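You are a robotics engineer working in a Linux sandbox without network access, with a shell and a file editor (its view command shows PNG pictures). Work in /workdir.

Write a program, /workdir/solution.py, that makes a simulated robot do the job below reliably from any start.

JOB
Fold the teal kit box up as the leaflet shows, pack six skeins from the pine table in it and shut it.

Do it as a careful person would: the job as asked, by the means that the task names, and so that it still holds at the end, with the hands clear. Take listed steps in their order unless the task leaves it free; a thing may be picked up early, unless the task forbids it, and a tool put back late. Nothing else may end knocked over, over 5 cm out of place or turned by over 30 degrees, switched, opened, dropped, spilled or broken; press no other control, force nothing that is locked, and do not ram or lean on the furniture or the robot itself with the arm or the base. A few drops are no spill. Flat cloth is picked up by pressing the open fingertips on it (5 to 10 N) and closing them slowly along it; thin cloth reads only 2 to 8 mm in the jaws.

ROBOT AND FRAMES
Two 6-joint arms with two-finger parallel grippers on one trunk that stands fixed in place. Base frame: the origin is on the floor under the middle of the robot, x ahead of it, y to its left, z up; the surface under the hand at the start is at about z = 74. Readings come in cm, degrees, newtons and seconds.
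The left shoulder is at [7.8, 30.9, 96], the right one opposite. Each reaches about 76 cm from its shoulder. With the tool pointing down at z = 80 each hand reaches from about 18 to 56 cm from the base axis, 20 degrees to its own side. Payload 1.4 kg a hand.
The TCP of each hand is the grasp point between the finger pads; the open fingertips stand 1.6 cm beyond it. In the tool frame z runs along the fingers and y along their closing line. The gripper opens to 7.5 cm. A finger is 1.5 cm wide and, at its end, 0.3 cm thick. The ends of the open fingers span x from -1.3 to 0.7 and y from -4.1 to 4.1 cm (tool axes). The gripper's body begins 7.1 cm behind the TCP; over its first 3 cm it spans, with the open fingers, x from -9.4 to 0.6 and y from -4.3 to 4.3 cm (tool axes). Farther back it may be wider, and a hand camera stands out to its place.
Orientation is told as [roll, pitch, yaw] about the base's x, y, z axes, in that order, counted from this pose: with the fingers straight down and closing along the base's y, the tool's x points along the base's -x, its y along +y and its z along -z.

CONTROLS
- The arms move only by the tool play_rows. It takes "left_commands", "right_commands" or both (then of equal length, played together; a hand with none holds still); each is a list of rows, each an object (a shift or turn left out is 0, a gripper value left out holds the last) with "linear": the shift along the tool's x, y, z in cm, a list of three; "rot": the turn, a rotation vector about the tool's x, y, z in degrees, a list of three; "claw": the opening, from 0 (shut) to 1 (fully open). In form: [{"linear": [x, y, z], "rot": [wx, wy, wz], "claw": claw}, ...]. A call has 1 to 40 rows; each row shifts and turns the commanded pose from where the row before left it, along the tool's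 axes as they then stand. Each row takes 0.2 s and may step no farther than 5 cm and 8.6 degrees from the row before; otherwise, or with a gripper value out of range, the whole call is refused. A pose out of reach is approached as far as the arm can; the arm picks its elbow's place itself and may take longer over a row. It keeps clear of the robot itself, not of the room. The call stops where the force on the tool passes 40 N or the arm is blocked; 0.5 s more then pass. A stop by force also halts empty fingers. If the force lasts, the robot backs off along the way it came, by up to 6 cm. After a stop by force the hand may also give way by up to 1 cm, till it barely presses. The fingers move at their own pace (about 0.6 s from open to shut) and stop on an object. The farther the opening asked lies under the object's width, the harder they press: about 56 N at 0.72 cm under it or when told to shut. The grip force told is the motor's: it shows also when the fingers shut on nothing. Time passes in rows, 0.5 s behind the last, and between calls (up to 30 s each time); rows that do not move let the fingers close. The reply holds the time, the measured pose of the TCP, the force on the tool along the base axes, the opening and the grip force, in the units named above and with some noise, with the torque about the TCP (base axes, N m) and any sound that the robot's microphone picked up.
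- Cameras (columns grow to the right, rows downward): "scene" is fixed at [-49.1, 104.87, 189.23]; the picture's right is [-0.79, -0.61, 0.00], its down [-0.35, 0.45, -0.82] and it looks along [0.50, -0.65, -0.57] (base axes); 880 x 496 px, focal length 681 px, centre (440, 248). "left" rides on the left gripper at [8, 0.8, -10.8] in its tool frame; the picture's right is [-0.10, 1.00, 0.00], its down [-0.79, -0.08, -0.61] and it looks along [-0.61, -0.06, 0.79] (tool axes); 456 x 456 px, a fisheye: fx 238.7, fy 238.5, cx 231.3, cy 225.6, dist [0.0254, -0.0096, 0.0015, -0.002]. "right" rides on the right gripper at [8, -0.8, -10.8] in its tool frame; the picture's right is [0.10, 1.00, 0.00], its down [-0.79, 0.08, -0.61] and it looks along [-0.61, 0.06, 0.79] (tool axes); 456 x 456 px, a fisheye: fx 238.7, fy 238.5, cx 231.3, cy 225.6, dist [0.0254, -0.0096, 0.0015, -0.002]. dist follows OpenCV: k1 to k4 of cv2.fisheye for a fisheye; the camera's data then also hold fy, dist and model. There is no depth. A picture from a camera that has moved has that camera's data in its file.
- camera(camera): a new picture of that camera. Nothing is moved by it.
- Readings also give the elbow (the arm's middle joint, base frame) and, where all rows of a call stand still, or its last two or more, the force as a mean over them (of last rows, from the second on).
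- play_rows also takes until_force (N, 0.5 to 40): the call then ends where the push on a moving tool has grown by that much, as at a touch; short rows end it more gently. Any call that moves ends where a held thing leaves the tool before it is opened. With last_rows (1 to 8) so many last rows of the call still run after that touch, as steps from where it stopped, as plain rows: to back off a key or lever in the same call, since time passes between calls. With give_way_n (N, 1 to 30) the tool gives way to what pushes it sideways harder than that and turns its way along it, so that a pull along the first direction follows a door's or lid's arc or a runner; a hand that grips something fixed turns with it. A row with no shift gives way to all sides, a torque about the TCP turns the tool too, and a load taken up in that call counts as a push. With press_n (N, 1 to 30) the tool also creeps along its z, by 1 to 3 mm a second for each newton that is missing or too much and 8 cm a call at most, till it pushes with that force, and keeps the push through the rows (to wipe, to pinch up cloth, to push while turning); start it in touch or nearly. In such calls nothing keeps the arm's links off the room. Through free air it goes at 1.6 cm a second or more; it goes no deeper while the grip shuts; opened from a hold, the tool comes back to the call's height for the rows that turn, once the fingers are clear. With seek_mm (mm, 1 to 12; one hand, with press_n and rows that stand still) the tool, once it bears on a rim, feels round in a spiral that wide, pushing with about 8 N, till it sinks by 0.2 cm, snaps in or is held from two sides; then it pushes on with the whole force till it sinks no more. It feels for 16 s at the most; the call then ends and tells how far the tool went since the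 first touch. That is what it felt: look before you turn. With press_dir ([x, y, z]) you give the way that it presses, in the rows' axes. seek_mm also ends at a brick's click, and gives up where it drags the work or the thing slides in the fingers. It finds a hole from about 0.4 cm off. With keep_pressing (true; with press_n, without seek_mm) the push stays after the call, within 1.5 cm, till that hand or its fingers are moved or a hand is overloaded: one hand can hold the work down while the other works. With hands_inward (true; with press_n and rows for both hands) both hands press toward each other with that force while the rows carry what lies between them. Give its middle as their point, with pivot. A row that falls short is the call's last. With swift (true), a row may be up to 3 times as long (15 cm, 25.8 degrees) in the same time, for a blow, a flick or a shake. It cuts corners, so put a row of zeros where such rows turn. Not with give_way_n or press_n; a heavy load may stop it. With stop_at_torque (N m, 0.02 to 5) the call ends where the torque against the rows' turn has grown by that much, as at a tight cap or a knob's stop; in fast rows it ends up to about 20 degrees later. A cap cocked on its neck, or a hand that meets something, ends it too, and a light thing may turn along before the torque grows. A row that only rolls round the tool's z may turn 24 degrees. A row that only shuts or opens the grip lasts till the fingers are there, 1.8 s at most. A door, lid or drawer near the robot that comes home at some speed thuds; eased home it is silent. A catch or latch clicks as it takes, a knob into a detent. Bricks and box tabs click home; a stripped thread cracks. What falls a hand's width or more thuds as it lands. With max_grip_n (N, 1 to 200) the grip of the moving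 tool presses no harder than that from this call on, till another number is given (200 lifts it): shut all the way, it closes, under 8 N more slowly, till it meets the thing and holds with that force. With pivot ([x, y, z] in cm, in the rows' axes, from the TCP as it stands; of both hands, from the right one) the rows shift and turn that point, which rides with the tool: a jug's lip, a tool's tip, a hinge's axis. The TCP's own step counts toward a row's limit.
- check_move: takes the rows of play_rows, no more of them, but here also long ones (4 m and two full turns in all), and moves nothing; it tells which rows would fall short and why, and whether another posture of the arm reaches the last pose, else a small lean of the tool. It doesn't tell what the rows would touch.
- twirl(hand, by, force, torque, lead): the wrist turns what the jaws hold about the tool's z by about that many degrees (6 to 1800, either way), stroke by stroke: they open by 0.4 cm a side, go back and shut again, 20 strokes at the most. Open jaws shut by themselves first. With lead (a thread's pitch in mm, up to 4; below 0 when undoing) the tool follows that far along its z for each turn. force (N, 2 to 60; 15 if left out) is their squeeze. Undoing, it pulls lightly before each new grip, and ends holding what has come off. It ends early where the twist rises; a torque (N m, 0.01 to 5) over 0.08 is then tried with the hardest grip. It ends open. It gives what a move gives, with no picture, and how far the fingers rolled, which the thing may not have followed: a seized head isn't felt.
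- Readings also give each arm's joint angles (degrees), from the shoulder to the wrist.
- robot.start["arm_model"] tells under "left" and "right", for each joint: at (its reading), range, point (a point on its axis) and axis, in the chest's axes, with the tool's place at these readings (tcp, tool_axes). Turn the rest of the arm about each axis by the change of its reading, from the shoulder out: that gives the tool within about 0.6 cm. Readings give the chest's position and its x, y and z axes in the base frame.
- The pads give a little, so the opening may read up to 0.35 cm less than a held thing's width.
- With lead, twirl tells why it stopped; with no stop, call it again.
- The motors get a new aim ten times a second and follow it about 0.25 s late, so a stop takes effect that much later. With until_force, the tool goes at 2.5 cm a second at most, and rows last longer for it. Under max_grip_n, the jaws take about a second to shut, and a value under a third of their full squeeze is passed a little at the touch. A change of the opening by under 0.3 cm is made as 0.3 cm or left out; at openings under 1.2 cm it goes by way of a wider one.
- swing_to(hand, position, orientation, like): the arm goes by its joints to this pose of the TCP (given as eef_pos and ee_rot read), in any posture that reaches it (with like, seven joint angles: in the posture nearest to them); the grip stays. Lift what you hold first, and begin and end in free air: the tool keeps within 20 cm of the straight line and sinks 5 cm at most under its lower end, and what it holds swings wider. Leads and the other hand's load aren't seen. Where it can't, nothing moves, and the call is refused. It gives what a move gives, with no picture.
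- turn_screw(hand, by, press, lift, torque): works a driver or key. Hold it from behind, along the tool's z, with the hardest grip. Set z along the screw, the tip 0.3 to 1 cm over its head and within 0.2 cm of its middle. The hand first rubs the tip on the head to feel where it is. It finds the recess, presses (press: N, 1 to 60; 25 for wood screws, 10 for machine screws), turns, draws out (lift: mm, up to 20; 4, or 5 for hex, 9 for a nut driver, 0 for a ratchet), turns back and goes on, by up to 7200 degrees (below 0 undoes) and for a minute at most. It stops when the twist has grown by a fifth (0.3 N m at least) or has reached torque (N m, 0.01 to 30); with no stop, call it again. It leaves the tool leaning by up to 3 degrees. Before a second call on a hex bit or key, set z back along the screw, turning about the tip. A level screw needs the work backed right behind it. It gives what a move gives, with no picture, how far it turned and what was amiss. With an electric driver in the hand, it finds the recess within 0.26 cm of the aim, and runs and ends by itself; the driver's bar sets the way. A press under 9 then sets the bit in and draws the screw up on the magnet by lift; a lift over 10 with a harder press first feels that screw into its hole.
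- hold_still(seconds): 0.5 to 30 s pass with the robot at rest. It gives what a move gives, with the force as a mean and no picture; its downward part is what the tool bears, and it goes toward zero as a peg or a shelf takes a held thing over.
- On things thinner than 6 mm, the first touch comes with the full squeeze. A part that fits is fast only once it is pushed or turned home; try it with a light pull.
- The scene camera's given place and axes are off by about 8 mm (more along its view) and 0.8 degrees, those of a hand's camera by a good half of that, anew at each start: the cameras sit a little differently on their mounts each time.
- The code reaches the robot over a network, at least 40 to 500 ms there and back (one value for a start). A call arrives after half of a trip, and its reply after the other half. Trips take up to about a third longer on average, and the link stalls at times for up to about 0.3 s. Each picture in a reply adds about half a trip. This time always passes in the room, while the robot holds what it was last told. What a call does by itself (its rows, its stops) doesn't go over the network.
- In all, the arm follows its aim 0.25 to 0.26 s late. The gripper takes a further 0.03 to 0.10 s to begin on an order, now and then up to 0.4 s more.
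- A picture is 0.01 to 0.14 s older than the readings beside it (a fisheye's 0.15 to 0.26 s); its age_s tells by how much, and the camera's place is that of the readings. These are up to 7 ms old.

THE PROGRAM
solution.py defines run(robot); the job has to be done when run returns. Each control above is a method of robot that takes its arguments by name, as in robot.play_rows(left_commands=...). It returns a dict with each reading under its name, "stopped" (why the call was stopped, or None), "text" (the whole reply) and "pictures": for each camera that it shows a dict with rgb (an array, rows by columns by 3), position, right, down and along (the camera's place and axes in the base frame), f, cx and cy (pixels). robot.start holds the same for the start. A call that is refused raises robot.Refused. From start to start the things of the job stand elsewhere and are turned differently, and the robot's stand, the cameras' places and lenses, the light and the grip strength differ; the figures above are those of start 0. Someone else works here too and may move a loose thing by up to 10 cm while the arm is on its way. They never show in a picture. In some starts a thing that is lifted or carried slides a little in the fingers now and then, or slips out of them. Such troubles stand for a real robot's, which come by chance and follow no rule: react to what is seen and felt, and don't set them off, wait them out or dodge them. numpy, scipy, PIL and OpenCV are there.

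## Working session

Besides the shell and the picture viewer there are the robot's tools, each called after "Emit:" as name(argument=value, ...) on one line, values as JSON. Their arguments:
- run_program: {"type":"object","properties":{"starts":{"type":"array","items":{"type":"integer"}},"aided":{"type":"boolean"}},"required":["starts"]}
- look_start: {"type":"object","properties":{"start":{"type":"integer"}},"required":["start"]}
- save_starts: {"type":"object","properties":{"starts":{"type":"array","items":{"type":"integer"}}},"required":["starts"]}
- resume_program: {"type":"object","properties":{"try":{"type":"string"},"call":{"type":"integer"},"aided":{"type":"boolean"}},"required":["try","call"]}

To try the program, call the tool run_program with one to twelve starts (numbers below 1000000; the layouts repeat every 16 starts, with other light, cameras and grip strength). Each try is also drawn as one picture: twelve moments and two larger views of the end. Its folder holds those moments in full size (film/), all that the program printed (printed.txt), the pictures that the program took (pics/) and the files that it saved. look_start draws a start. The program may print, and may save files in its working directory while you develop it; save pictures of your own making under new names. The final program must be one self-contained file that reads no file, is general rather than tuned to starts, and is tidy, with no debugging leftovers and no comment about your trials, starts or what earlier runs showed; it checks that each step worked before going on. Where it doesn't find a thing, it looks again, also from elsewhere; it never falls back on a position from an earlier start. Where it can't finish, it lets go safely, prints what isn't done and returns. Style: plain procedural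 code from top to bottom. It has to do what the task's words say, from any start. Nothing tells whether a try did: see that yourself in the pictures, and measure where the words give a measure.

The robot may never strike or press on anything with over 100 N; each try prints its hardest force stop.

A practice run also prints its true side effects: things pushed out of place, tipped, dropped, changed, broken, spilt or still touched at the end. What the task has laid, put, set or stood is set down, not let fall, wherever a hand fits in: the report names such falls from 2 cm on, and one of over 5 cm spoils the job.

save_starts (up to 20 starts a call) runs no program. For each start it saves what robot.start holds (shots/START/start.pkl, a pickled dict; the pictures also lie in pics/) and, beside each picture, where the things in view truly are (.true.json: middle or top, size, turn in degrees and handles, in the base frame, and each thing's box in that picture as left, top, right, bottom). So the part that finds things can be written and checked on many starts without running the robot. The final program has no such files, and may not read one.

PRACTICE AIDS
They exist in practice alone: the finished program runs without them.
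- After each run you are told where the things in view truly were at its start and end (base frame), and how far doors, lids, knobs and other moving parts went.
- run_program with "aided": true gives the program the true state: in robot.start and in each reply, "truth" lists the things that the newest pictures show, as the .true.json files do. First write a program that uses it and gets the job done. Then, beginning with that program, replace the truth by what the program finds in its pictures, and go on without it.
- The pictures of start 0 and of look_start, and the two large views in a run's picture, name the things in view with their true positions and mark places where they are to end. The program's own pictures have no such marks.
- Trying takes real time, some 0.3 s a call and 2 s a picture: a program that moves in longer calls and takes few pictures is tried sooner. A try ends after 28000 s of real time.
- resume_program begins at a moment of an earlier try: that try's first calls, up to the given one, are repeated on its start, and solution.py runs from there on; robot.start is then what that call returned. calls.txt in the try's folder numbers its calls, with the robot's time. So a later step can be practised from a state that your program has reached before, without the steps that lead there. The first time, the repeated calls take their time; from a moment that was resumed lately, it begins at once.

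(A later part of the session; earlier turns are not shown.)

View /workdir/tmp/sheet.png

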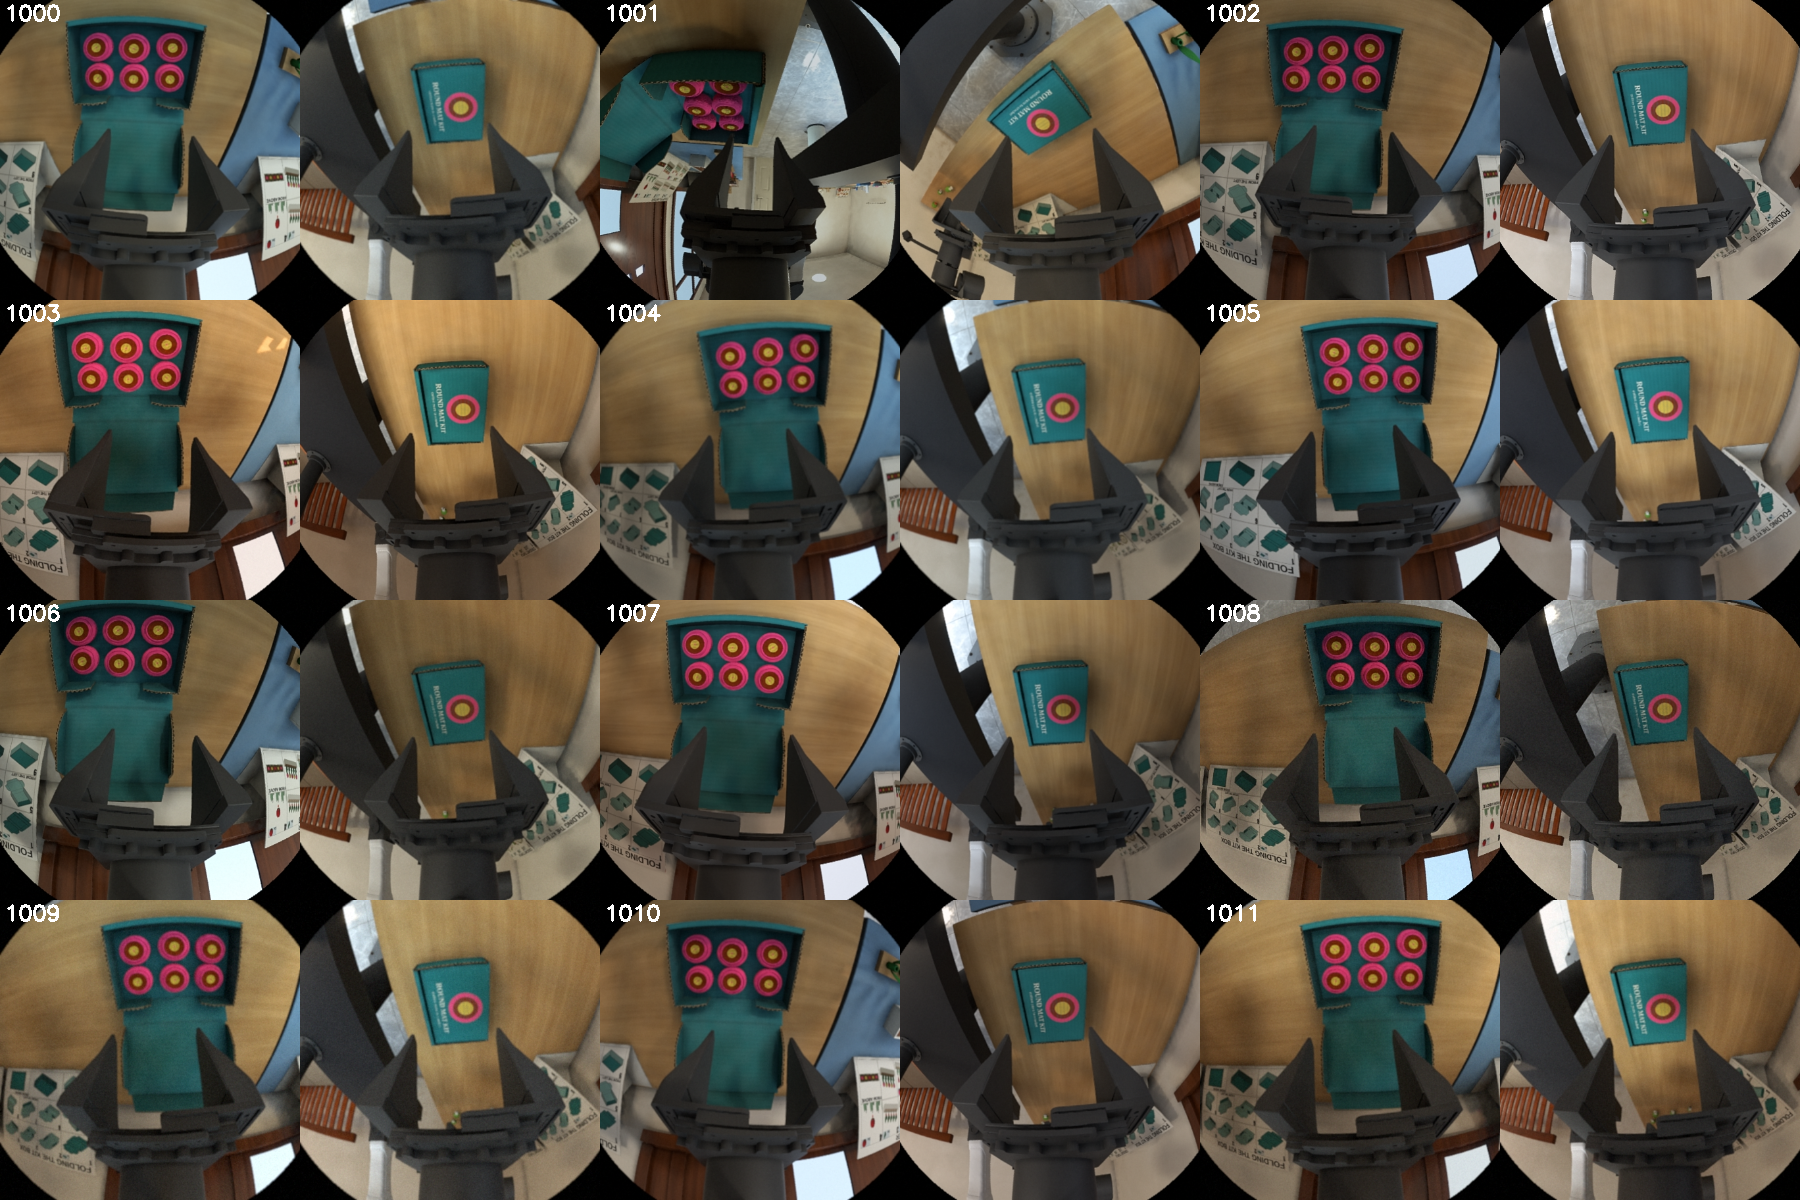

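View /workdir/tmp/ends.png

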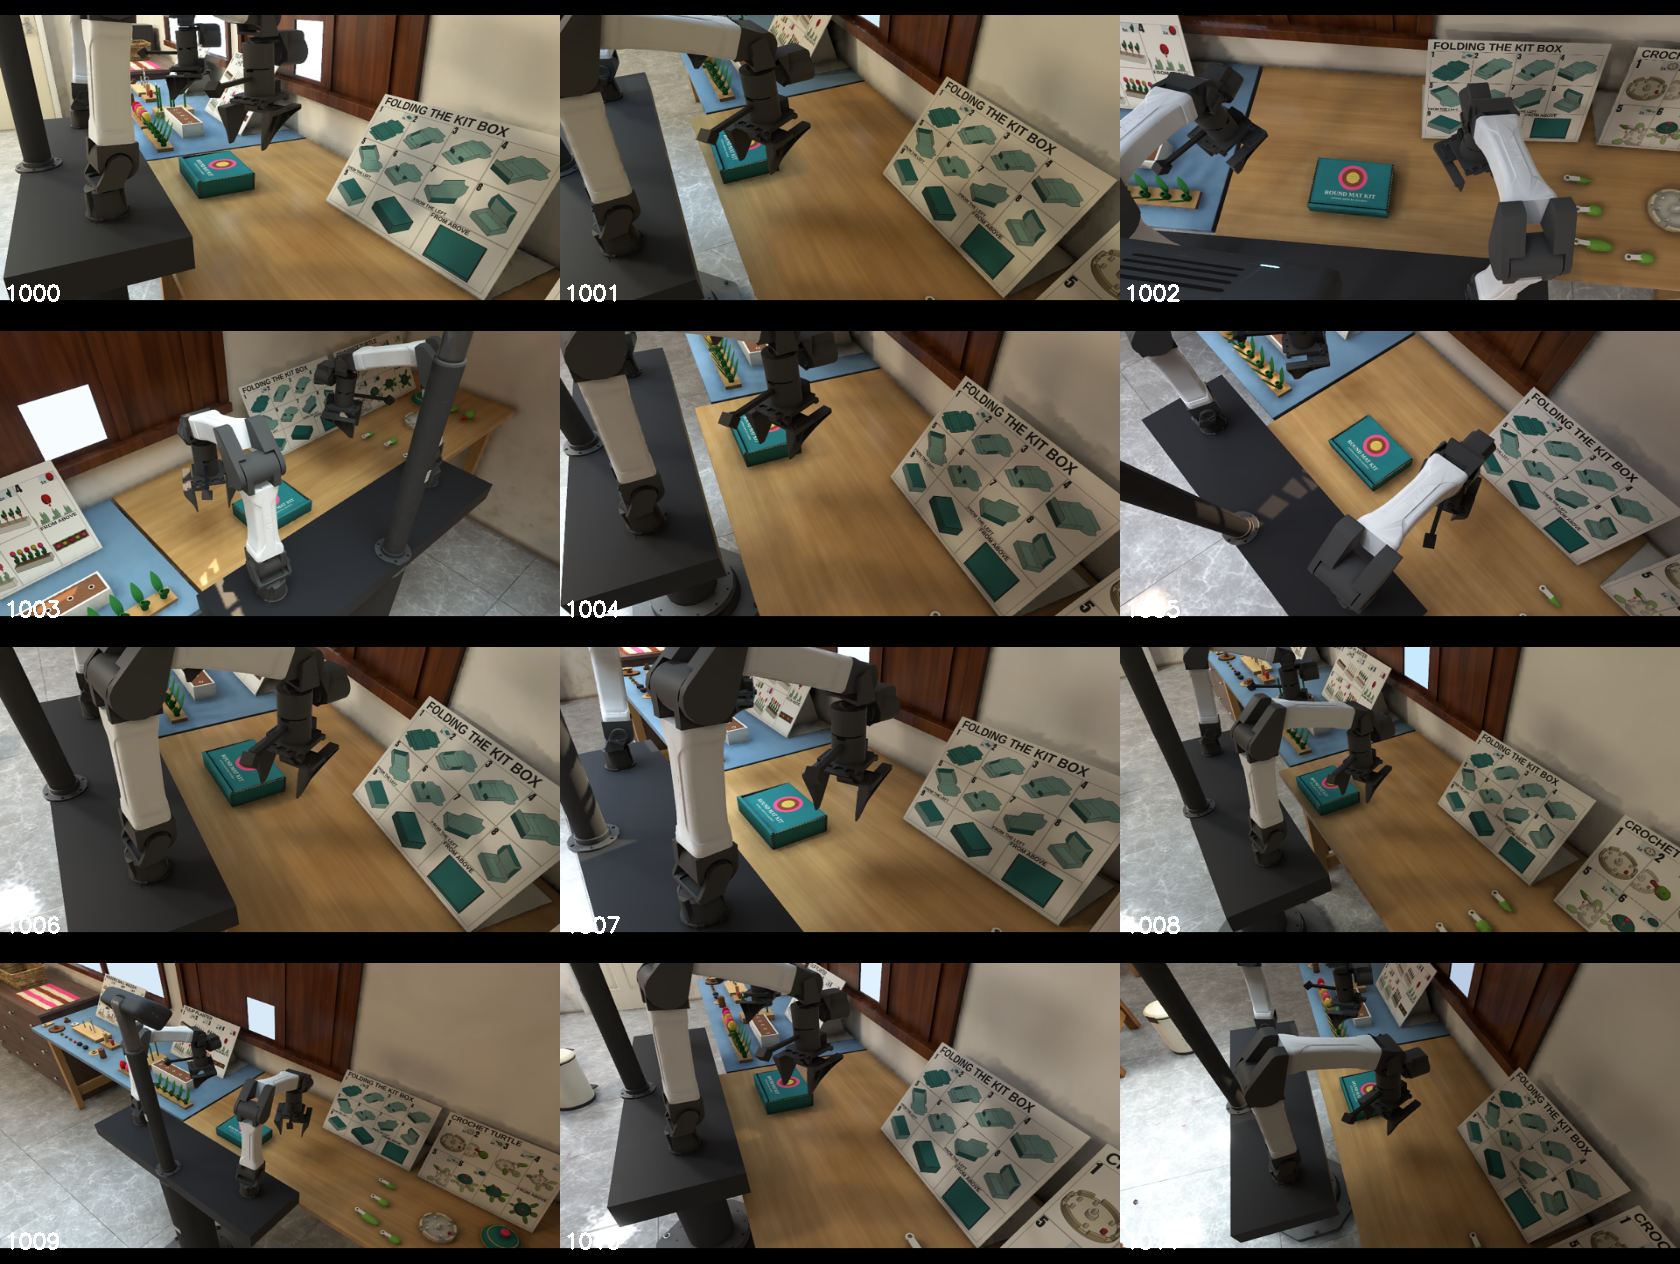

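Emit:
run_program(starts=[1012,1013,1014,1015,2004,2005,2006,2007,3008,3009,3010,3019], aided=false)

```text
start 1012: the program ran to its end; ended at 1989 s after 1143 calls; force stops 0; side effects: none; picture: runs/093_start1012/film.png
truly, at the start (base frame, cm): teal kit box middle [41.4, -5.2, 74.1], turned -118.0 degrees; skein middle [61.7, 10.8, 75.3], turned -101.0 degrees; teal kit box inside top [41.6, -5.3, 74.3], turned -118.0 degrees; skein middle [39.4, -27.3, 75.3], turned -83.0 degrees; skein middle [64.7, 3.4, 75.3], turned -172.0 degrees; skein middle [47.4, -33.9, 75.3], turned -48.0 degrees; skein middle [56.2, -31.9, 75.3], turned 17.0 degrees; skein middle [45.4, 17.5, 75.3], turned 161.0 degrees; leaf pair middle [37.5, 42.2, 79.5], turned 0.0 degrees; leaf pair middle [37.5, 37.0, 79.5], turned 0.0 degrees; long flipper middle [34.2, -68.0, 74.9], turned -94.0 degrees; leaf pair middle [37.5, 47.4, 79.5], turned 0.0 degrees; leaf pair middle [37.5, 31.8, 79.5], turned 0.0 degrees; leaf pair middle [37.5, 52.6, 79.5], turned 0.0 degrees; leaf stand middle [37.5, 42.2, 75.5], turned -90.0 degrees; short flipper middle [43.6, -67.7, 75.0], turned -87.0 degrees
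truly, at the end (base frame, cm): teal kit box middle [30.1, 8.2, 74.1], turned -95.0 degrees; skein middle [27.6, 8.2, 75.6], turned 154.0 degrees; teal kit box inside top [30.3, 8.2, 74.3], turned -95.0 degrees; skein middle [27.0, 14.3, 75.6], turned -83.0 degrees; skein middle [32.7, 13.4, 75.6], turned -160.0 degrees; skein middle [32.5, 0.9, 75.6], turned 10.0 degrees; skein middle [33.0, 6.6, 75.6], turned -55.0 degrees; skein middle [27.7, 1.3, 75.6], turned -85.0 degrees; leaf pair middle [37.5, 31.8, 79.5], turned 0.0 degrees; teal kit box left lid wing middle [41.9, 16.2, 84.0], turned to 95.6 degrees (shut 90.0, open 0.0); teal kit box left side middle [31.0, 17.9, 76.5], turned to 88.9 degrees (shut 90.0, open 0.0); leaf pair middle [37.5, 37.0, 79.5], turned 0.0 degrees; teal kit box left front ear middle [24.1, 15.6, 76.6], turned to 89.6 degrees (shut 90.0, open 0.0); teal kit box left back ear middle [37.3, 14.6, 76.5], turned to 89.6 degrees (shut 90.0, open 0.0); leaf pair middle [37.5, 42.2, 79.5], turned 0.0 degrees; teal kit box lid flap middle [43.0, 7.0, 90.3], turned to 74.8 degrees (shut 90.0, open 0.0)
truly, parts that move: teal kit box left front ear turns from 90 (shut) to 0 (open) degrees: -0 at the start, -75.6 to 150.8 on the way, 89.6 at the end; teal kit box right side turns from 90 (shut) to 0 (open) degrees: 0 at the start, 0 to 160.1 on the way, 88.7 at the end; teal kit box right back ear turns from 90 (shut) to 0 (open) degrees: 0 at the start, -76.3 to 150.7 on the way, 88.1 at the end; teal kit box right front ear turns from 90 (shut) to 0 (open) degrees: -0 at the start, -76.3 to 151.9 on the way, 89.6 at the end; teal kit box left side turns from 90 (shut) to 0 (open) degrees: 0 at the start, 0 to 159.9 on the way, 88.9 at the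 end; teal kit box front wall turns from 90 (shut) to 0 (open) degrees: -0 at the start, -0 to 90.7 on the way, 89.5 at the end; teal kit box wall top turns from 90 (shut) to 0 (open) degrees: -0 at the start, -0.7 to 98.1 on the way, 80.1 at the end; teal kit box inner wall turns from 90 (shut) to 0 (open) degrees: -0 at the start, -0.2 to 109.8 on the way, 98.9 at the end
Stopped: the lid is not shut. Not done: shutting the lid.

start 1013: the program ran to its end; ended at 1273 s after 766 calls; force stops 0; side effects: none; picture: runs/093_start1013/film.png
truly, at the start (base frame, cm): teal kit box middle [47.1, -2.3, 74.1], turned -88.0 degrees; skein middle [30.9, 13.0, 75.3], turned 147.0 degrees; teal kit box inside top [47.2, -2.3, 74.3], turned -88.0 degrees; skein middle [44.4, 17.7, 75.3], turned -140.0 degrees; skein middle [52.2, -22.7, 75.3], turned 16.0 degrees; skein middle [38.3, -24.4, 75.3], turned -21.0 degrees; skein middle [28.9, -29.2, 75.3], turned -46.0 degrees; skein middle [53.7, 18.0, 75.3], turned -116.0 degrees; leaf pair middle [32.5, 42.2, 79.5], turned 0.0 degrees; leaf pair middle [32.5, 47.4, 79.5], turned 0.0 degrees; leaf pair middle [32.5, 37.0, 79.5], turned 0.0 degrees; leaf pair middle [32.5, 52.6, 79.5], turned 0.0 degrees; leaf stand middle [32.5, 42.2, 75.5], turned -90.0 degrees; leaf pair middle [32.5, 31.8, 79.5], turned 0.0 degrees; teal kit box right front ear middle [38.0, -14.6, 74.1], turned to -0.0 degrees (shut 90.0, open 0.0); teal kit box inner wall middle [32.5, -2.8, 74.1], turned to 0.0 degrees (shut 90.0, open 0.0)
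truly, at the end (base frame, cm): teal kit box inside top [34.1, 0.6, 74.3], turned -92.0 degrees; leaf pair middle [32.5, 31.8, 79.5], turned 0.0 degrees; leaf pair middle [32.5, 37.0, 79.5], turned 0.0 degrees; leaf pair middle [32.5, 42.2, 79.5], turned 0.0 degrees; teal kit box left side middle [34.2, 10.2, 76.5], turned to 89.6 degrees (shut 90.0, open 0.0); teal kit box left lid wing middle [34.7, 9.6, 76.8], turned to 94.2 degrees (shut 90.0, open 0.0); leaf stand middle [32.5, 42.2, 75.5], turned -90.0 degrees; teal kit box right side middle [33.7, -9.1, 76.5], turned to 89.6 degrees (shut 90.0, open 0.0); leaf pair middle [32.5, 47.4, 79.5], turned 0.0 degrees; leaf pair middle [32.5, 52.6, 79.5], turned 0.0 degrees; teal kit box wall top middle [27.3, 0.7, 78.9], turned to 81.4 degrees (shut 90.0, open 0.0); teal kit box lid middle [34.6, 0.5, 78.6], turned to 94.7 degrees (shut 90.0, open 0.0); teal kit box inner wall middle [27.7, 0.7, 76.6], turned to 97.7 degrees (shut 90.0, open 0.0); teal kit box lid flap middle [28.2, 0.7, 76.4], turned to 85.0 degrees (shut 90.0, open 0.0); teal kit box front wall middle [27.0, 0.7, 76.5], turned to 89.5 degrees (shut 90.0, open 0.0); teal kit box back wall middle [41.0, 0.4, 76.5], turned to 87.6 degrees (shut 90.0, open 0.0)
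truly, parts that move: teal kit box right front ear turns from 90 (shut) to 0 (open) degrees: -0 at the start, -75.8 to 150.5 on the way, 89.6 at the end; teal kit box inner wall turns from 90 (shut) to 0 (open) degrees: 0 at the start, -0.1 to 109.9 on the way, 97.7 at the end; teal kit box wall top turns from 90 (shut) to 0 (open) degrees: -0 at the start, -0.5 to 98.2 on the way, 81.4 at the end; teal kit box front wall turns from 90 (shut) to 0 (open) degrees: -0 at the start, -0 to 90.6 on the way, 89.5 at the end; teal kit box left front ear turns from 90 (shut) to 0 (open) degrees: -0 at the start, -76.7 to 150.3 on the way, 89.6 at the end; teal kit box right side turns from 90 (shut) to 0 (open) degrees: 0 at the start, 0 to 159.9 on the way, 89.6 at the end; teal kit box left side turns from 90 (shut) to 0 (open) degrees: 0 at the start, 0 to 160.2 on the way, 89.6 at the end; teal kit box left back ear turns from 90 (shut) to 0 (open) degrees: 0 at the start, -76.7 to 151.6 on the way, 89.6 at the end

start 1014: the program ran to its end; ended at 1511 s after 801 calls; force stops 0; side effects: none; picture: runs/093_start1014/film.png
truly, at the start (base frame, cm): teal kit box middle [32.4, -3.8, 74.1], turned -96.0 degrees; skein middle [61.5, 10.8, 75.3], turned -134.0 degrees; teal kit box inside top [32.6, -3.8, 74.3], turned -96.0 degrees; skein middle [39.5, -28.5, 75.3], turned -20.0 degrees; skein middle [29.8, 15.1, 75.3], turned 171.0 degrees; skein middle [31.6, -27.8, 75.3], turned -54.0 degrees; skein middle [42.7, 17.7, 75.3], turned -147.0 degrees; skein middle [47.1, -33.2, 75.3], turned 12.0 degrees; teal kit box right back ear middle [40.3, -16.7, 74.1], turned to 0.0 degrees (shut 90.0, open 0.0); teal kit box right side middle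 [31.1, -15.7, 74.1], turned to 0.0 degrees (shut 90.0, open 0.0); leaf pair middle [27.5, 42.2, 79.5], turned 0.0 degrees; leaf pair middle [27.5, 47.4, 79.5], turned 0.0 degrees; leaf pair middle [27.5, 37.0, 79.5], turned 0.0 degrees; leaf pair middle [27.5, 52.6, 79.5], turned 0.0 degrees; teal kit box right lid wing middle [49.5, -16.6, 74.1], turned to 0.0 degrees (shut 90.0, open 0.0); leaf pair middle [27.5, 31.8, 79.5], turned 0.0 degrees
truly, at the end (base frame, cm): teal kit box inside top [34.3, -0.1, 74.3], turned -89.0 degrees; leaf pair middle [27.5, 31.8, 79.5], turned 0.0 degrees; leaf pair middle [27.5, 37.0, 79.5], turned 0.0 degrees; leaf pair middle [27.5, 42.2, 79.5], turned 0.0 degrees; teal kit box right side middle [34.3, -9.8, 76.5], turned to 89.7 degrees (shut 90.0, open 0.0); teal kit box left side middle [33.9, 9.5, 76.5], turned to 90.3 degrees (shut 90.0, open 0.0); teal kit box left lid wing middle [34.3, 8.9, 76.9], turned to 94.9 degrees (shut 90.0, open 0.0); teal kit box right lid wing middle [34.8, -9.2, 76.9], turned to 94.1 degrees (shut 90.0, open 0.0); leaf stand middle [27.5, 42.2, 75.5], turned -90.0 degrees; leaf pair middle [27.5, 47.4, 79.5], turned 0.0 degrees; leaf pair middle [27.5, 52.6, 79.5], turned 0.0 degrees; teal kit box wall top middle [27.5, -0.3, 78.9], turned to 81.7 degrees (shut 90.0, open 0.0); teal kit box lid middle [34.8, -0.1, 78.6], turned to 94.5 degrees (shut 90.0, open 0.0); teal kit box inner wall middle [27.9, -0.3, 76.6], turned to 97.3 degrees (shut 90.0, open 0.0); teal kit box lid flap middle [28.3, -0.3, 76.5], turned to 85.2 degrees (shut 90.0, open 0.0); teal kit box front wall middle [27.2, -0.3, 76.5], turned to 89.4 degrees (shut 90.0, open 0.0)
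truly, parts that move: teal kit box right back ear turns from 90 (shut) to 0 (open) degrees: 0 at the start, -74.9 to 151.1 on the way, 89.4 at the end; teal kit box right side turns from 90 (shut) to 0 (open) degrees: 0 at the start, 0 to 159.7 on the way, 89.7 at the end; teal kit box right lid wing turns from 90 (shut) to 0 (open) degrees: 0 at the start, -0.7 to 160.2 on the way, 94.1 at the end; teal kit box right front ear turns from 90 (shut) to 0 (open) degrees: -0 at the start, -75 to 150.8 on the way, 89.6 at the end; teal kit box left side turns from 90 (shut) to 0 (open) degrees: 0 at the start, 0 to 160.4 on the way, 90.3 at the end; teal kit box left back ear turns from 90 (shut) to 0 (open) degrees: 0 at the start, -77.4 to 150.9 on the way, 89.4 at the end; teal kit box back wall turns from 90 (shut) to 0 (open) degrees: -0 at the start, -0.9 to 90.5 on the way, 87.4 at the end; teal kit box left front ear turns from 90 (shut) to 0 (open) degrees: -0 at the start, -77.4 to 151 on the way, 89.6 at the end

start 1015: the program ran to its end; ended at 1296 s after 750 calls; force stops 0; side effects: none; picture: runs/093_start1015/film.png
truly, at the start (base frame, cm): teal kit box middle [38.8, 3.0, 74.1], turned -88.0 degrees; skein middle [23.3, -20.6, 75.3], turned -82.0 degrees; teal kit box inside top [39.0, 3.0, 74.3], turned -88.0 degrees; skein middle [47.6, 26.2, 75.3], turned -132.0 degrees; skein middle [30.4, 23.2, 75.3], turned -168.0 degrees; skein middle [47.4, -24.0, 75.3], turned 50.0 degrees; skein middle [39.3, 24.2, 75.3], turned -139.0 degrees; skein middle [30.9, -19.7, 75.3], turned -31.0 degrees; teal kit box right front ear middle [29.7, -9.3, 74.1], turned to -0.0 degrees (shut 90.0, open 0.0); teal kit box right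 side middle [39.2, -9.0, 74.1], turned to 0.0 degrees (shut 90.0, open 0.0); leaf pair middle [27.5, 47.0, 79.5], turned 0.0 degrees; leaf pair middle [27.5, 52.2, 79.5], turned 0.0 degrees; leaf pair middle [27.5, 41.8, 79.5], turned 0.0 degrees; teal kit box front wall middle [29.5, 2.7, 74.1], turned to -0.0 degrees (shut 90.0, open 0.0); teal kit box wall top middle [26.8, 2.7, 74.1], turned to -0.0 degrees (shut 90.0, open 0.0); leaf pair middle [27.5, 57.4, 79.5], turned 0.0 degrees
truly, at the end (base frame, cm): teal kit box inside top [34.4, 0.4, 74.3], turned -91.0 degrees; leaf pair middle [27.5, 41.8, 79.5], turned 0.0 degrees; teal kit box left side middle [34.4, 10.0, 76.5], turned to 89.7 degrees (shut 90.0, open 0.0); teal kit box left lid wing middle [34.9, 9.4, 76.7], turned to 94.9 degrees (shut 90.0, open 0.0); teal kit box right side middle [34.0, -9.3, 76.5], turned to 89.7 degrees (shut 90.0, open 0.0); leaf pair middle [27.5, 47.0, 79.5], turned 0.0 degrees; leaf pair middle [27.5, 52.2, 79.5], turned 0.0 degrees; teal kit box wall top middle [27.6, 0.5, 78.9], turned to 80.9 degrees (shut 90.0, open 0.0); teal kit box lid middle [34.9, 0.4, 78.5], turned to 95.3 degrees (shut 90.0, open 0.0); teal kit box inner wall middle [28.0, 0.5, 76.6], turned to 98.1 degrees (shut 90.0, open 0.0); teal kit box front wall middle [27.3, 0.5, 76.5], turned to 89.5 degrees (shut 90.0, open 0.0); teal kit box lid flap middle [28.4, 0.5, 76.3], turned to 84.4 degrees (shut 90.0, open 0.0); leaf stand middle [27.5, 52.2, 75.5], turned -90.0 degrees; teal kit box back wall middle [41.2, 0.3, 76.5], turned to 87.6 degrees (shut 90.0, open 0.0); leaf pair middle [27.5, 57.4, 79.5], turned 0.0 degrees; leaflet middle [63.9, -38.9, 87.3], turned -92.0 degrees
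truly, parts that move: teal kit box right front ear turns from 90 (shut) to 0 (open) degrees: -0 at the start, -76.1 to 151.1 on the way, 89.6 at the end; teal kit box right side turns from 90 (shut) to 0 (open) degrees: 0 at the start, 0 to 160 on the way, 89.7 at the end; teal kit box front wall turns from 90 (shut) to 0 (open) degrees: -0 at the start, -0 to 90.6 on the way, 89.5 at the end; teal kit box wall top turns from 90 (shut) to 0 (open) degrees: -0 at the start, -0.2 to 98.3 on the way, 80.9 at the end; teal kit box left front ear turns from 90 (shut) to 0 (open) degrees: -0 at the start, -76.5 to 151.1 on the way, 89.6 at the end; teal kit box left side turns from 90 (shut) to 0 (open) degrees: 0 at the start, 0 to 160.1 on the way, 89.7 at the end; teal kit box inner wall turns from 90 (shut) to 0 (open) degrees: -0 at the start, -0 to 109.7 on the way, 98.1 at the end; teal kit box left back ear turns from 90 (shut) to 0 (open) degrees: 0 at the start, -76.4 to 151.5 on the way, 89.6 at the end

start 2004: the program ran to its end; ended at 1572 s after 921 calls; force stops 0; side effects: none; picture: runs/093_start2004/film.png
truly, at the start (base frame, cm): teal kit box middle [41.4, -5.2, 74.1], turned -118.0 degrees; skein middle [61.7, 10.8, 75.3], turned -101.0 degrees; teal kit box inside top [41.6, -5.3, 74.3], turned -118.0 degrees; skein middle [39.4, -27.3, 75.3], turned -83.0 degrees; skein middle [64.7, 3.4, 75.3], turned -172.0 degrees; skein middle [47.4, -33.9, 75.3], turned -48.0 degrees; skein middle [56.2, -31.9, 75.3], turned 17.0 degrees; skein middle [45.4, 17.5, 75.3], turned 161.0 degrees; teal kit box inner wall middle [28.5, 1.6, 74.1], turned to -0.0 degrees (shut 90.0, open 0.0); teal kit box wall top middle [30.9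, 0.4, 74.1], turned to -0.0 degrees (shut 90.0, open 0.0); teal kit box front wall middle [33.2, -0.9, 74.1], turned to -0.0 degrees (shut 90.0, open 0.0); teal kit box left front ear middle [38.7, 9.8, 74.1], turned to -0.0 degrees (shut 90.0, open 0.0); teal kit box right front ear middle [27.4, -11.3, 74.1], turned to -0.0 degrees (shut 90.0, open 0.0); teal kit box left side middle [47.1, 5.4, 74.1], turned to 0.0 degrees (shut 90.0, open 0.0); leaf pair middle [37.5, 31.8, 79.5], turned 0.0 degrees; long flipper middle [34.2, -68.0, 74.9], turned -94.0 degrees
truly, at the end (base frame, cm): teal kit box inside top [33.8, 0.9, 74.3], turned -92.0 degrees; leaf pair middle [37.5, 31.8, 79.5], turned 0.0 degrees; leaf pair middle [37.5, 37.0, 79.5], turned 0.0 degrees; leaf pair middle [37.5, 42.2, 79.5], turned 0.0 degrees; teal kit box left side middle [33.9, 10.6, 76.5], turned to 89.9 degrees (shut 90.0, open 0.0); teal kit box left lid wing middle [34.4, 10.0, 76.7], turned to 94.3 degrees (shut 90.0, open 0.0); leaf stand middle [37.5, 42.2, 75.5], turned -90.0 degrees; teal kit box right side middle [33.4, -8.8, 76.5], turned to 89.7 degrees (shut 90.0, open 0.0); leaf pair middle [37.5, 47.4, 79.5], turned 0.0 degrees; teal kit box wall top middle [27.1, 1.1, 78.9], turned to 81.2 degrees (shut 90.0, open 0.0); teal kit box lid middle [34.4, 0.9, 78.5], turned to 95.4 degrees (shut 90.0, open 0.0); leaf pair middle [37.5, 52.6, 79.5], turned 0.0 degrees; teal kit box inner wall middle [27.4, 1.1, 76.6], turned to 97.8 degrees (shut 90.0, open 0.0); teal kit box front wall middle [26.7, 1.1, 76.5], turned to 89.5 degrees (shut 90.0, open 0.0); teal kit box lid flap middle [27.9, 1.1, 76.3], turned to 84.2 degrees (shut 90.0, open 0.0); teal kit box back wall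 middle [40.7, 0.7, 76.5], turned to 87.5 degrees (shut 90.0, open 0.0)
truly, parts that move: teal kit box inner wall turns from 90 (shut) to 0 (open) degrees: -0 at the start, -0.2 to 112.5 on the way, 97.8 at the end; teal kit box wall top turns from 90 (shut) to 0 (open) degrees: -0 at the start, -0.6 to 98.4 on the way, 81.2 at the end; teal kit box front wall turns from 90 (shut) to 0 (open) degrees: -0 at the start, -0 to 90.6 on the way, 89.5 at the end; teal kit box left front ear turns from 90 (shut) to 0 (open) degrees: -0 at the start, -73.6 to 151.1 on the way, 89.6 at the end; teal kit box right front ear turns from 90 (shut) to 0 (open) degrees: -0 at the start, -75.7 to 151.5 on the way, 89.6 at the end; teal kit box left side turns from 90 (shut) to 0 (open) degrees: 0 at the start, 0 to 159.3 on the way, 89.9 at the end; teal kit box right side turns from 90 (shut) to 0 (open) degrees: 0 at the start, 0 to 159.9 on the way, 89.7 at the end; teal kit box right back ear turns from 90 (shut) to 0 (open) degrees: 0 at the start, -75.7 to 150.3 on the way, 89.4 at the end

start 2005: the program ran to its end; ended at 1345 s after 787 calls; force stops 0; side effects: none; picture: runs/093_start2005/film.png
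truly, at the start (base frame, cm): teal kit box middle [47.1, -2.3, 74.1], turned -88.0 degrees; skein middle [30.9, 13.0, 75.3], turned 147.0 degrees; teal kit box inside top [47.2, -2.3, 74.3], turned -88.0 degrees; skein middle [44.4, 17.7, 75.3], turned -140.0 degrees; skein middle [52.2, -22.7, 75.3], turned 16.0 degrees; skein middle [38.3, -24.4, 75.3], turned -21.0 degrees; skein middle [28.9, -29.2, 75.3], turned -46.0 degrees; skein middle [53.7, 18.0, 75.3], turned -116.0 degrees; teal kit box right front ear middle [38.0, -14.6, 74.1], turned to -0.0 degrees (shut 90.0, open 0.0); leaf pair middle [32.5, 42.2, 79.5], turned 0.0 degrees; leaf pair middle [32.5, 47.4, 79.5], turned 0.0 degrees; leaf pair middle [32.5, 37.0, 79.5], turned 0.0 degrees; leaf pair middle [32.5, 52.6, 79.5], turned 0.0 degrees; leaf pair middle [32.5, 31.8, 79.5], turned 0.0 degrees; leaf stand middle [32.5, 42.2, 75.5], turned -90.0 degrees; teal kit box right side middle [47.5, -14.3, 74.1], turned to 0.0 degrees (shut 90.0, open 0.0)
truly, at the end (base frame, cm): teal kit box inside top [34.2, 0.2, 74.3], turned -89.0 degrees; leaf pair middle [32.5, 31.8, 79.5], turned 0.0 degrees; leaf pair middle [32.5, 37.0, 79.5], turned 0.0 degrees; leaf pair middle [32.5, 42.2, 79.5], turned 0.0 degrees; teal kit box left side middle [33.8, 9.9, 76.5], turned to 89.7 degrees (shut 90.0, open 0.0); teal kit box left lid wing middle [34.3, 9.3, 76.7], turned to 93.5 degrees (shut 90.0, open 0.0); leaf stand middle [32.5, 42.2, 75.5], turned -90.0 degrees; teal kit box right side middle [34.2, -9.5, 76.5], turned to 89.7 degrees (shut 90.0, open 0.0); leaf pair middle [32.5, 47.4, 79.5], turned 0.0 degrees; leaf pair middle [32.5, 52.6, 79.5], turned 0.0 degrees; teal kit box lid middle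 [34.7, 0.2, 78.5], turned to 95.1 degrees (shut 90.0, open 0.0); teal kit box wall top middle [27.4, 0.1, 78.9], turned to 81.4 degrees (shut 90.0, open 0.0); teal kit box inner wall middle [27.8, 0.1, 76.6], turned to 97.6 degrees (shut 90.0, open 0.0); teal kit box lid flap middle [28.2, 0.1, 76.3], turned to 84.6 degrees (shut 90.0, open 0.0); teal kit box front wall middle [27.1, 0.0, 76.5], turned to 89.5 degrees (shut 90.0, open 0.0); teal kit box back wall middle [41.0, 0.3, 76.5], turned to 87.8 degrees (shut 90.0, open 0.0)
truly, parts that move: teal kit box right front ear turns from 90 (shut) to 0 (open) degrees: -0 at the start, -75.4 to 151.4 on the way, 89.6 at the end; teal kit box right side turns from 90 (shut) to 0 (open) degrees: 0 at the start, 0 to 159.8 on the way, 89.7 at the end; teal kit box left front ear turns from 90 (shut) to 0 (open) degrees: -0 at the start, -76.2 to 151.4 on the way, 89.6 at the end; teal kit box left side turns from 90 (shut) to 0 (open) degrees: 0 at the start, 0 to 160.1 on the way, 89.7 at the end; teal kit box front wall turns from 90 (shut) to 0 (open) degrees: -0 at the start, -0 to 90.6 on the way, 89.5 at the end; teal kit box wall top turns from 90 (shut) to 0 (open) degrees: -0 at the start, -0.2 to 98.1 on the way, 81.4 at the end; teal kit box inner wall turns from 90 (shut) to 0 (open) degrees: 0 at the start, 0 to 109.9 on the way, 97.6 at the end; teal kit box left back ear turns from 90 (shut) to 0 (open) degrees: 0 at the start, -76.2 to 150.5 on the way, 89.4 at the end

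start 2006: the program ran to its end; ended at 1542 s after 818 calls; force stops 0; side effects: none; picture: runs/093_start2006/film.png
truly, at the start (base frame, cm): teal kit box middle [32.4, -3.8, 74.1], turned -96.0 degrees; skein middle [61.5, 10.8, 75.3], turned -134.0 degrees; teal kit box inside top [32.6, -3.8, 74.3], turned -96.0 degrees; skein middle [39.5, -28.5, 75.3], turned -20.0 degrees; skein middle [29.8, 15.1, 75.3], turned 171.0 degrees; skein middle [31.6, -27.8, 75.3], turned -54.0 degrees; skein middle [42.7, 17.7, 75.3], turned -147.0 degrees; skein middle [47.1, -33.2, 75.3], turned 12.0 degrees; leaf pair middle [27.5, 42.2, 79.5], turned 0.0 degrees; leaf pair middle [27.5, 47.4, 79.5], turned 0.0 degrees; leaf pair middle [27.5, 37.0, 79.5], turned 0.0 degrees; leaf pair middle [27.5, 52.6, 79.5], turned 0.0 degrees; leaf stand middle [27.5, 42.2, 75.5], turned -90.0 degrees; leaf pair middle [27.5, 31.8, 79.5], turned 0.0 degrees; teal kit box right side middle [31.1, -15.7, 74.1], turned to 0.0 degrees (shut 90.0, open 0.0); teal kit box right back ear middle [40.3, -16.7, 74.1], turned to 0.0 degrees (shut 90.0, open 0.0)
truly, at the end (base frame, cm): teal kit box inside top [34.2, -0.1, 74.3], turned -89.0 degrees; leaf pair middle [27.5, 31.8, 79.5], turned 0.0 degrees; leaf pair middle [27.5, 37.0, 79.5], turned 0.0 degrees; leaf pair middle [27.5, 42.2, 79.5], turned 0.0 degrees; teal kit box left side middle [33.9, 9.6, 76.5], turned to 89.5 degrees (shut 90.0, open 0.0); teal kit box right side middle [34.2, -9.7, 76.5], turned to 89.9 degrees (shut 90.0, open 0.0); teal kit box left lid wing middle [34.4, 9.0, 76.9], turned to 95.5 degrees (shut 90.0, open 0.0); teal kit box right lid wing middle [34.6, -9.1, 76.9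], turned to 95.7 degrees (shut 90.0, open 0.0); leaf stand middle [27.5, 42.2, 75.5], turned -90.0 degrees; leaf pair middle [27.5, 47.4, 79.5], turned 0.0 degrees; leaf pair middle [27.5, 52.6, 79.5], turned 0.0 degrees; teal kit box lid middle [34.7, -0.1, 78.6], turned to 94.3 degrees (shut 90.0, open 0.0); teal kit box wall top middle [27.4, -0.2, 78.9], turned to 80.1 degrees (shut 90.0, open 0.0); teal kit box inner wall middle [27.8, -0.2, 76.7], turned to 98.9 degrees (shut 90.0, open 0.0); teal kit box lid flap middle [28.3, -0.2, 76.5], turned to 85.4 degrees (shut 90.0, open 0.0); teal kit box front wall middle [27.1, -0.2, 76.5], turned to 89.5 degrees (shut 90.0, open 0.0)
truly, parts that move: teal kit box right side turns from 90 (shut) to 0 (open) degrees: 0 at the start, 0 to 159.5 on the way, 89.9 at the end; teal kit box right back ear turns from 90 (shut) to 0 (open) degrees: 0 at the start, -74.4 to 151.2 on the way, 89.4 at the end; teal kit box right front ear turns from 90 (shut) to 0 (open) degrees: -0 at the start, -74.4 to 151.4 on the way, 89.6 at the end; teal kit box right lid wing turns from 90 (shut) to 0 (open) degrees: 0 at the start, -0.3 to 162.7 on the way, 95.7 at the end; teal kit box left side turns from 90 (shut) to 0 (open) degrees: 0 at the start, 0 to 160.3 on the way, 89.5 at the end; teal kit box left back ear turns from 90 (shut) to 0 (open) degrees: 0 at the start, -76.9 to 151.3 on the way, 89.4 at the end; teal kit box back wall turns from 90 (shut) to 0 (open) degrees: -0 at the start, -0.9 to 90.5 on the way, 87.5 at the end; teal kit box left front ear turns from 90 (shut) to 0 (open) degrees: -0 at the start, -77 to 150.9 on the way, 89.6 at the end

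start 2007: the program ran to its end; ended at 1380 s after 748 calls; force stops 0; side effects: none; picture: runs/093_start2007/film.png
truly, at the start (base frame, cm): teal kit box middle [38.8, 3.0, 74.1], turned -88.0 degrees; skein middle [23.3, -20.6, 75.3], turned -82.0 degrees; teal kit box inside top [39.0, 3.0, 74.3], turned -88.0 degrees; skein middle [47.6, 26.2, 75.3], turned -132.0 degrees; skein middle [30.4, 23.2, 75.3], turned -168.0 degrees; skein middle [47.4, -24.0, 75.3], turned 50.0 degrees; skein middle [39.3, 24.1, 75.3], turned -139.0 degrees; skein middle [30.8, -19.7, 75.3], turned -31.0 degrees; teal kit box right front ear middle [29.7, -9.3, 74.1], turned to -0.0 degrees (shut 90.0, open 0.0); teal kit box left side middle [38.5, 15.0, 74.1], turned to 0.0 degrees (shut 90.0, open 0.0); teal kit box left front ear middle [29.0, 14.7, 74.1], turned to -0.0 degrees (shut 90.0, open 0.0); teal kit box right side middle [39.2, -9.0, 74.1], turned to 0.0 degrees (shut 90.0, open 0.0); teal kit box left back ear middle [47.7, 15.3, 74.1], turned to 0.0 degrees (shut 90.0, open 0.0); teal kit box front wall middle [29.5, 2.7, 74.1], turned to -0.0 degrees (shut 90.0, open 0.0); teal kit box wall top middle [26.8, 2.7, 74.1], turned to -0.0 degrees (shut 90.0, open 0.0); teal kit box inner wall middle [24.2, 2.6, 74.1], turned to -0.0 degrees (shut 90.0, open 0.0)
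truly, at the end (base frame, cm): teal kit box inside top [34.2, 0.4, 74.3], turned -90.0 degrees; leaf pair middle [27.5, 41.8, 79.5], turned 0.0 degrees; teal kit box left side middle [33.9, 10.1, 76.5], turned to 89.5 degrees (shut 90.0, open 0.0); teal kit box left lid wing middle [34.4, 9.6, 76.9], turned to 90.5 degrees (shut 90.0, open 0.0); teal kit box right side middle [34.1, -9.3, 76.5], turned to 89.5 degrees (shut 90.0, open 0.0); leaf pair middle [27.5, 47.0, 79.5], turned 0.0 degrees; leaf pair middle [27.5, 52.2, 79.5], turned 0.0 degrees; teal kit box lid middle [34.7, 0.4, 78.6], turned to 94.1 degrees (shut 90.0, open 0.0); teal kit box wall top middle [27.4, 0.3, 78.9], turned to 81.3 degrees (shut 90.0, open 0.0); teal kit box inner wall middle [27.8, 0.4, 76.6], turned to 97.8 degrees (shut 90.0, open 0.0); teal kit box lid flap middle [28.2, 0.4, 76.5], turned to 85.6 degrees (shut 90.0, open 0.0); teal kit box front wall middle [27.1, 0.3, 76.5], turned to 89.4 degrees (shut 90.0, open 0.0); leaf stand middle [27.5, 52.2, 75.5], turned -90.0 degrees; teal kit box back wall middle [41.0, 0.5, 76.5], turned to 87.8 degrees (shut 90.0, open 0.0); leaf pair middle [27.5, 57.4, 79.5], turned 0.0 degrees; leaflet middle [63.8, -39.0, 87.3], turned -92.0 degrees
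truly, parts that move: teal kit box right front ear turns from 90 (shut) to 0 (open) degrees: -0 at the start, -76.6 to 151.3 on the way, 89.6 at the end; teal kit box left side turns from 90 (shut) to 0 (open) degrees: 0 at the start, 0 to 160.4 on the way, 89.5 at the end; teal kit box left front ear turns from 90 (shut) to 0 (open) degrees: -0 at the start, -77.3 to 151.2 on the way, 89.6 at the end; teal kit box right side turns from 90 (shut) to 0 (open) degrees: 0 at the start, 0 to 160.2 on the way, 89.5 at the end; teal kit box left back ear turns from 90 (shut) to 0 (open) degrees: 0 at the start, -77.2 to 151 on the way, 90 at the end; teal kit box front wall turns from 90 (shut) to 0 (open) degrees: -0 at the start, -0 to 90.6 on the way, 89.4 at the end; teal kit box wall top turns from 90 (shut) to 0 (open) degrees: -0 at the start, -0.3 to 98.1 on the way, 81.3 at the end; teal kit box inner wall turns from 90 (shut) to 0 (open) degrees: -0 at the start, -0 to 109.4 on the way, 97.8 at the end

start 3008: the program ran to its end; ended at 1284 s after 785 calls; force stops 0; side effects: none; picture: runs/093_start3008/film.png
truly, at the start (base frame, cm): teal kit box middle [45.6, -8.0, 74.1], turned -67.0 degrees; skein middle [35.0, -28.5, 75.3], turned -88.0 degrees; teal kit box inside top [45.8, -8.0, 74.3], turned -67.0 degrees; skein middle [45.0, 17.9, 75.3], turned 171.0 degrees; skein middle [42.3, -30.1, 75.3], turned -27.0 degrees; skein middle [53.2, 16.0, 75.3], turned -110.0 degrees; skein middle [52.6, -27.5, 75.3], turned 31.0 degrees; teal kit box right front ear middle [41.5, -22.8, 74.1], turned to -0.0 degrees (shut 90.0, open 0.0); teal kit box wall top middle [34.6, -12.7, 74.1], turned to -0.0 degrees (shut 90.0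, open 0.0); teal kit box front wall middle [37.1, -11.6, 74.1], turned to -0.0 degrees (shut 90.0, open 0.0); teal kit box inner wall middle [32.2, -13.7, 74.1], turned to -0.0 degrees (shut 90.0, open 0.0); leaf pair middle [37.5, 42.2, 79.5], turned 0.0 degrees; leaf pair middle [37.5, 47.4, 79.5], turned 0.0 degrees; teal kit box right side middle [50.3, -19.1, 74.1], turned to 0.0 degrees (shut 90.0, open 0.0); leaf pair middle [37.5, 37.0, 79.5], turned 0.0 degrees; leaf pair middle [37.5, 52.6, 79.5], turned 0.0 degrees
truly, at the end (base frame, cm): teal kit box inside top [34.3, 0.9, 74.3], turned -90.0 degrees; leaf pair middle [37.5, 31.8, 79.5], turned 0.0 degrees; leaf pair middle [37.5, 37.0, 79.5], turned 0.0 degrees; leaf pair middle [37.5, 42.2, 79.5], turned 0.0 degrees; teal kit box left side middle [34.2, 10.5, 76.5], turned to 90.7 degrees (shut 90.0, open 0.0); teal kit box left lid wing middle [34.7, 10.0, 76.8], turned to 90.4 degrees (shut 90.0, open 0.0); leaf stand middle [37.5, 42.2, 75.5], turned -90.0 degrees; teal kit box right side middle [34.0, -8.8, 76.5], turned to 89.7 degrees (shut 90.0, open 0.0); leaf pair middle [37.5, 47.4, 79.5], turned 0.0 degrees; teal kit box wall top middle [27.5, 0.9, 78.9], turned to 80.7 degrees (shut 90.0, open 0.0); teal kit box lid middle [34.8, 0.9, 78.5], turned to 95.2 degrees (shut 90.0, open 0.0); leaf pair middle [37.5, 52.6, 79.5], turned 0.0 degrees; teal kit box inner wall middle [27.9, 0.9, 76.6], turned to 98.3 degrees (shut 90.0, open 0.0); teal kit box lid flap middle [28.3, 0.9, 76.3], turned to 84.4 degrees (shut 90.0, open 0.0); teal kit box front wall middle [27.2, 0.9, 76.5], turned to 89.5 degrees (shut 90.0, open 0.0); teal kit box back wall middle [41.1, 0.8, 76.5], turned to 87.5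 degrees (shut 90.0, open 0.0)
truly, parts that move: teal kit box right front ear turns from 90 (shut) to 0 (open) degrees: -0 at the start, -77.9 to 151.1 on the way, 89.6 at the end; teal kit box wall top turns from 90 (shut) to 0 (open) degrees: -0 at the start, -0.3 to 97.7 on the way, 80.7 at the end; teal kit box front wall turns from 90 (shut) to 0 (open) degrees: -0 at the start, -0 to 90.6 on the way, 89.5 at the end; teal kit box inner wall turns from 90 (shut) to 0 (open) degrees: -0 at the start, -0 to 109.4 on the way, 98.3 at the end; teal kit box right side turns from 90 (shut) to 0 (open) degrees: 0 at the start, 0 to 160.6 on the way, 89.7 at the end; teal kit box left side turns from 90 (shut) to 0 (open) degrees: 0 at the start, 0 to 160.8 on the way, 90.7 at the end; teal kit box left front ear turns from 90 (shut) to 0 (open) degrees: -0 at the start, -78.6 to 151.4 on the way, 89.6 at the end; teal kit box left back ear turns from 90 (shut) to 0 (open) degrees: 0 at the start, -78.5 to 150.7 on the way, 89.5 at the end

start 3009: the program ran to its end; ended at 1385 s after 792 calls; force stops 0; side effects: none; picture: runs/093_start3009/film.png
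truly, at the start (base frame, cm): teal kit box middle [37.3, -3.4, 74.1], turned -81.0 degrees; skein middle [36.5, 20.0, 75.3], turned -168.0 degrees; teal kit box inside top [37.4, -3.4, 74.3], turned -81.0 degrees; skein middle [45.1, 20.4, 75.3], turned -124.0 degrees; skein middle [57.9, 20.7, 75.3], turned -76.0 degrees; skein middle [52.0, -22.5, 75.3], turned 23.0 degrees; skein middle [36.9, -27.2, 75.3], turned -85.0 degrees; skein middle [44.2, -25.5, 75.3], turned -23.0 degrees; teal kit box right front ear middle [29.7, -16.7, 74.1], turned to -0.0 degrees (shut 90.0, open 0.0); teal kit box right side middle [39.1, -15.3, 74.1], turned to 0.0 degrees (shut 90.0, open 0.0); leaf pair middle [32.5, 47.2, 79.5], turned 0.0 degrees; leaf pair middle [32.5, 42.0, 79.5], turned 0.0 degrees; leaf pair middle [32.5, 52.4, 79.5], turned 0.0 degrees; leaf pair middle [32.5, 36.8, 79.5], turned 0.0 degrees; teal kit box right back ear middle [48.2, -13.8, 74.1], turned to 0.0 degrees (shut 90.0, open 0.0); teal kit box front wall middle [28.1, -4.8, 74.1], turned to -0.0 degrees (shut 90.0, open 0.0)
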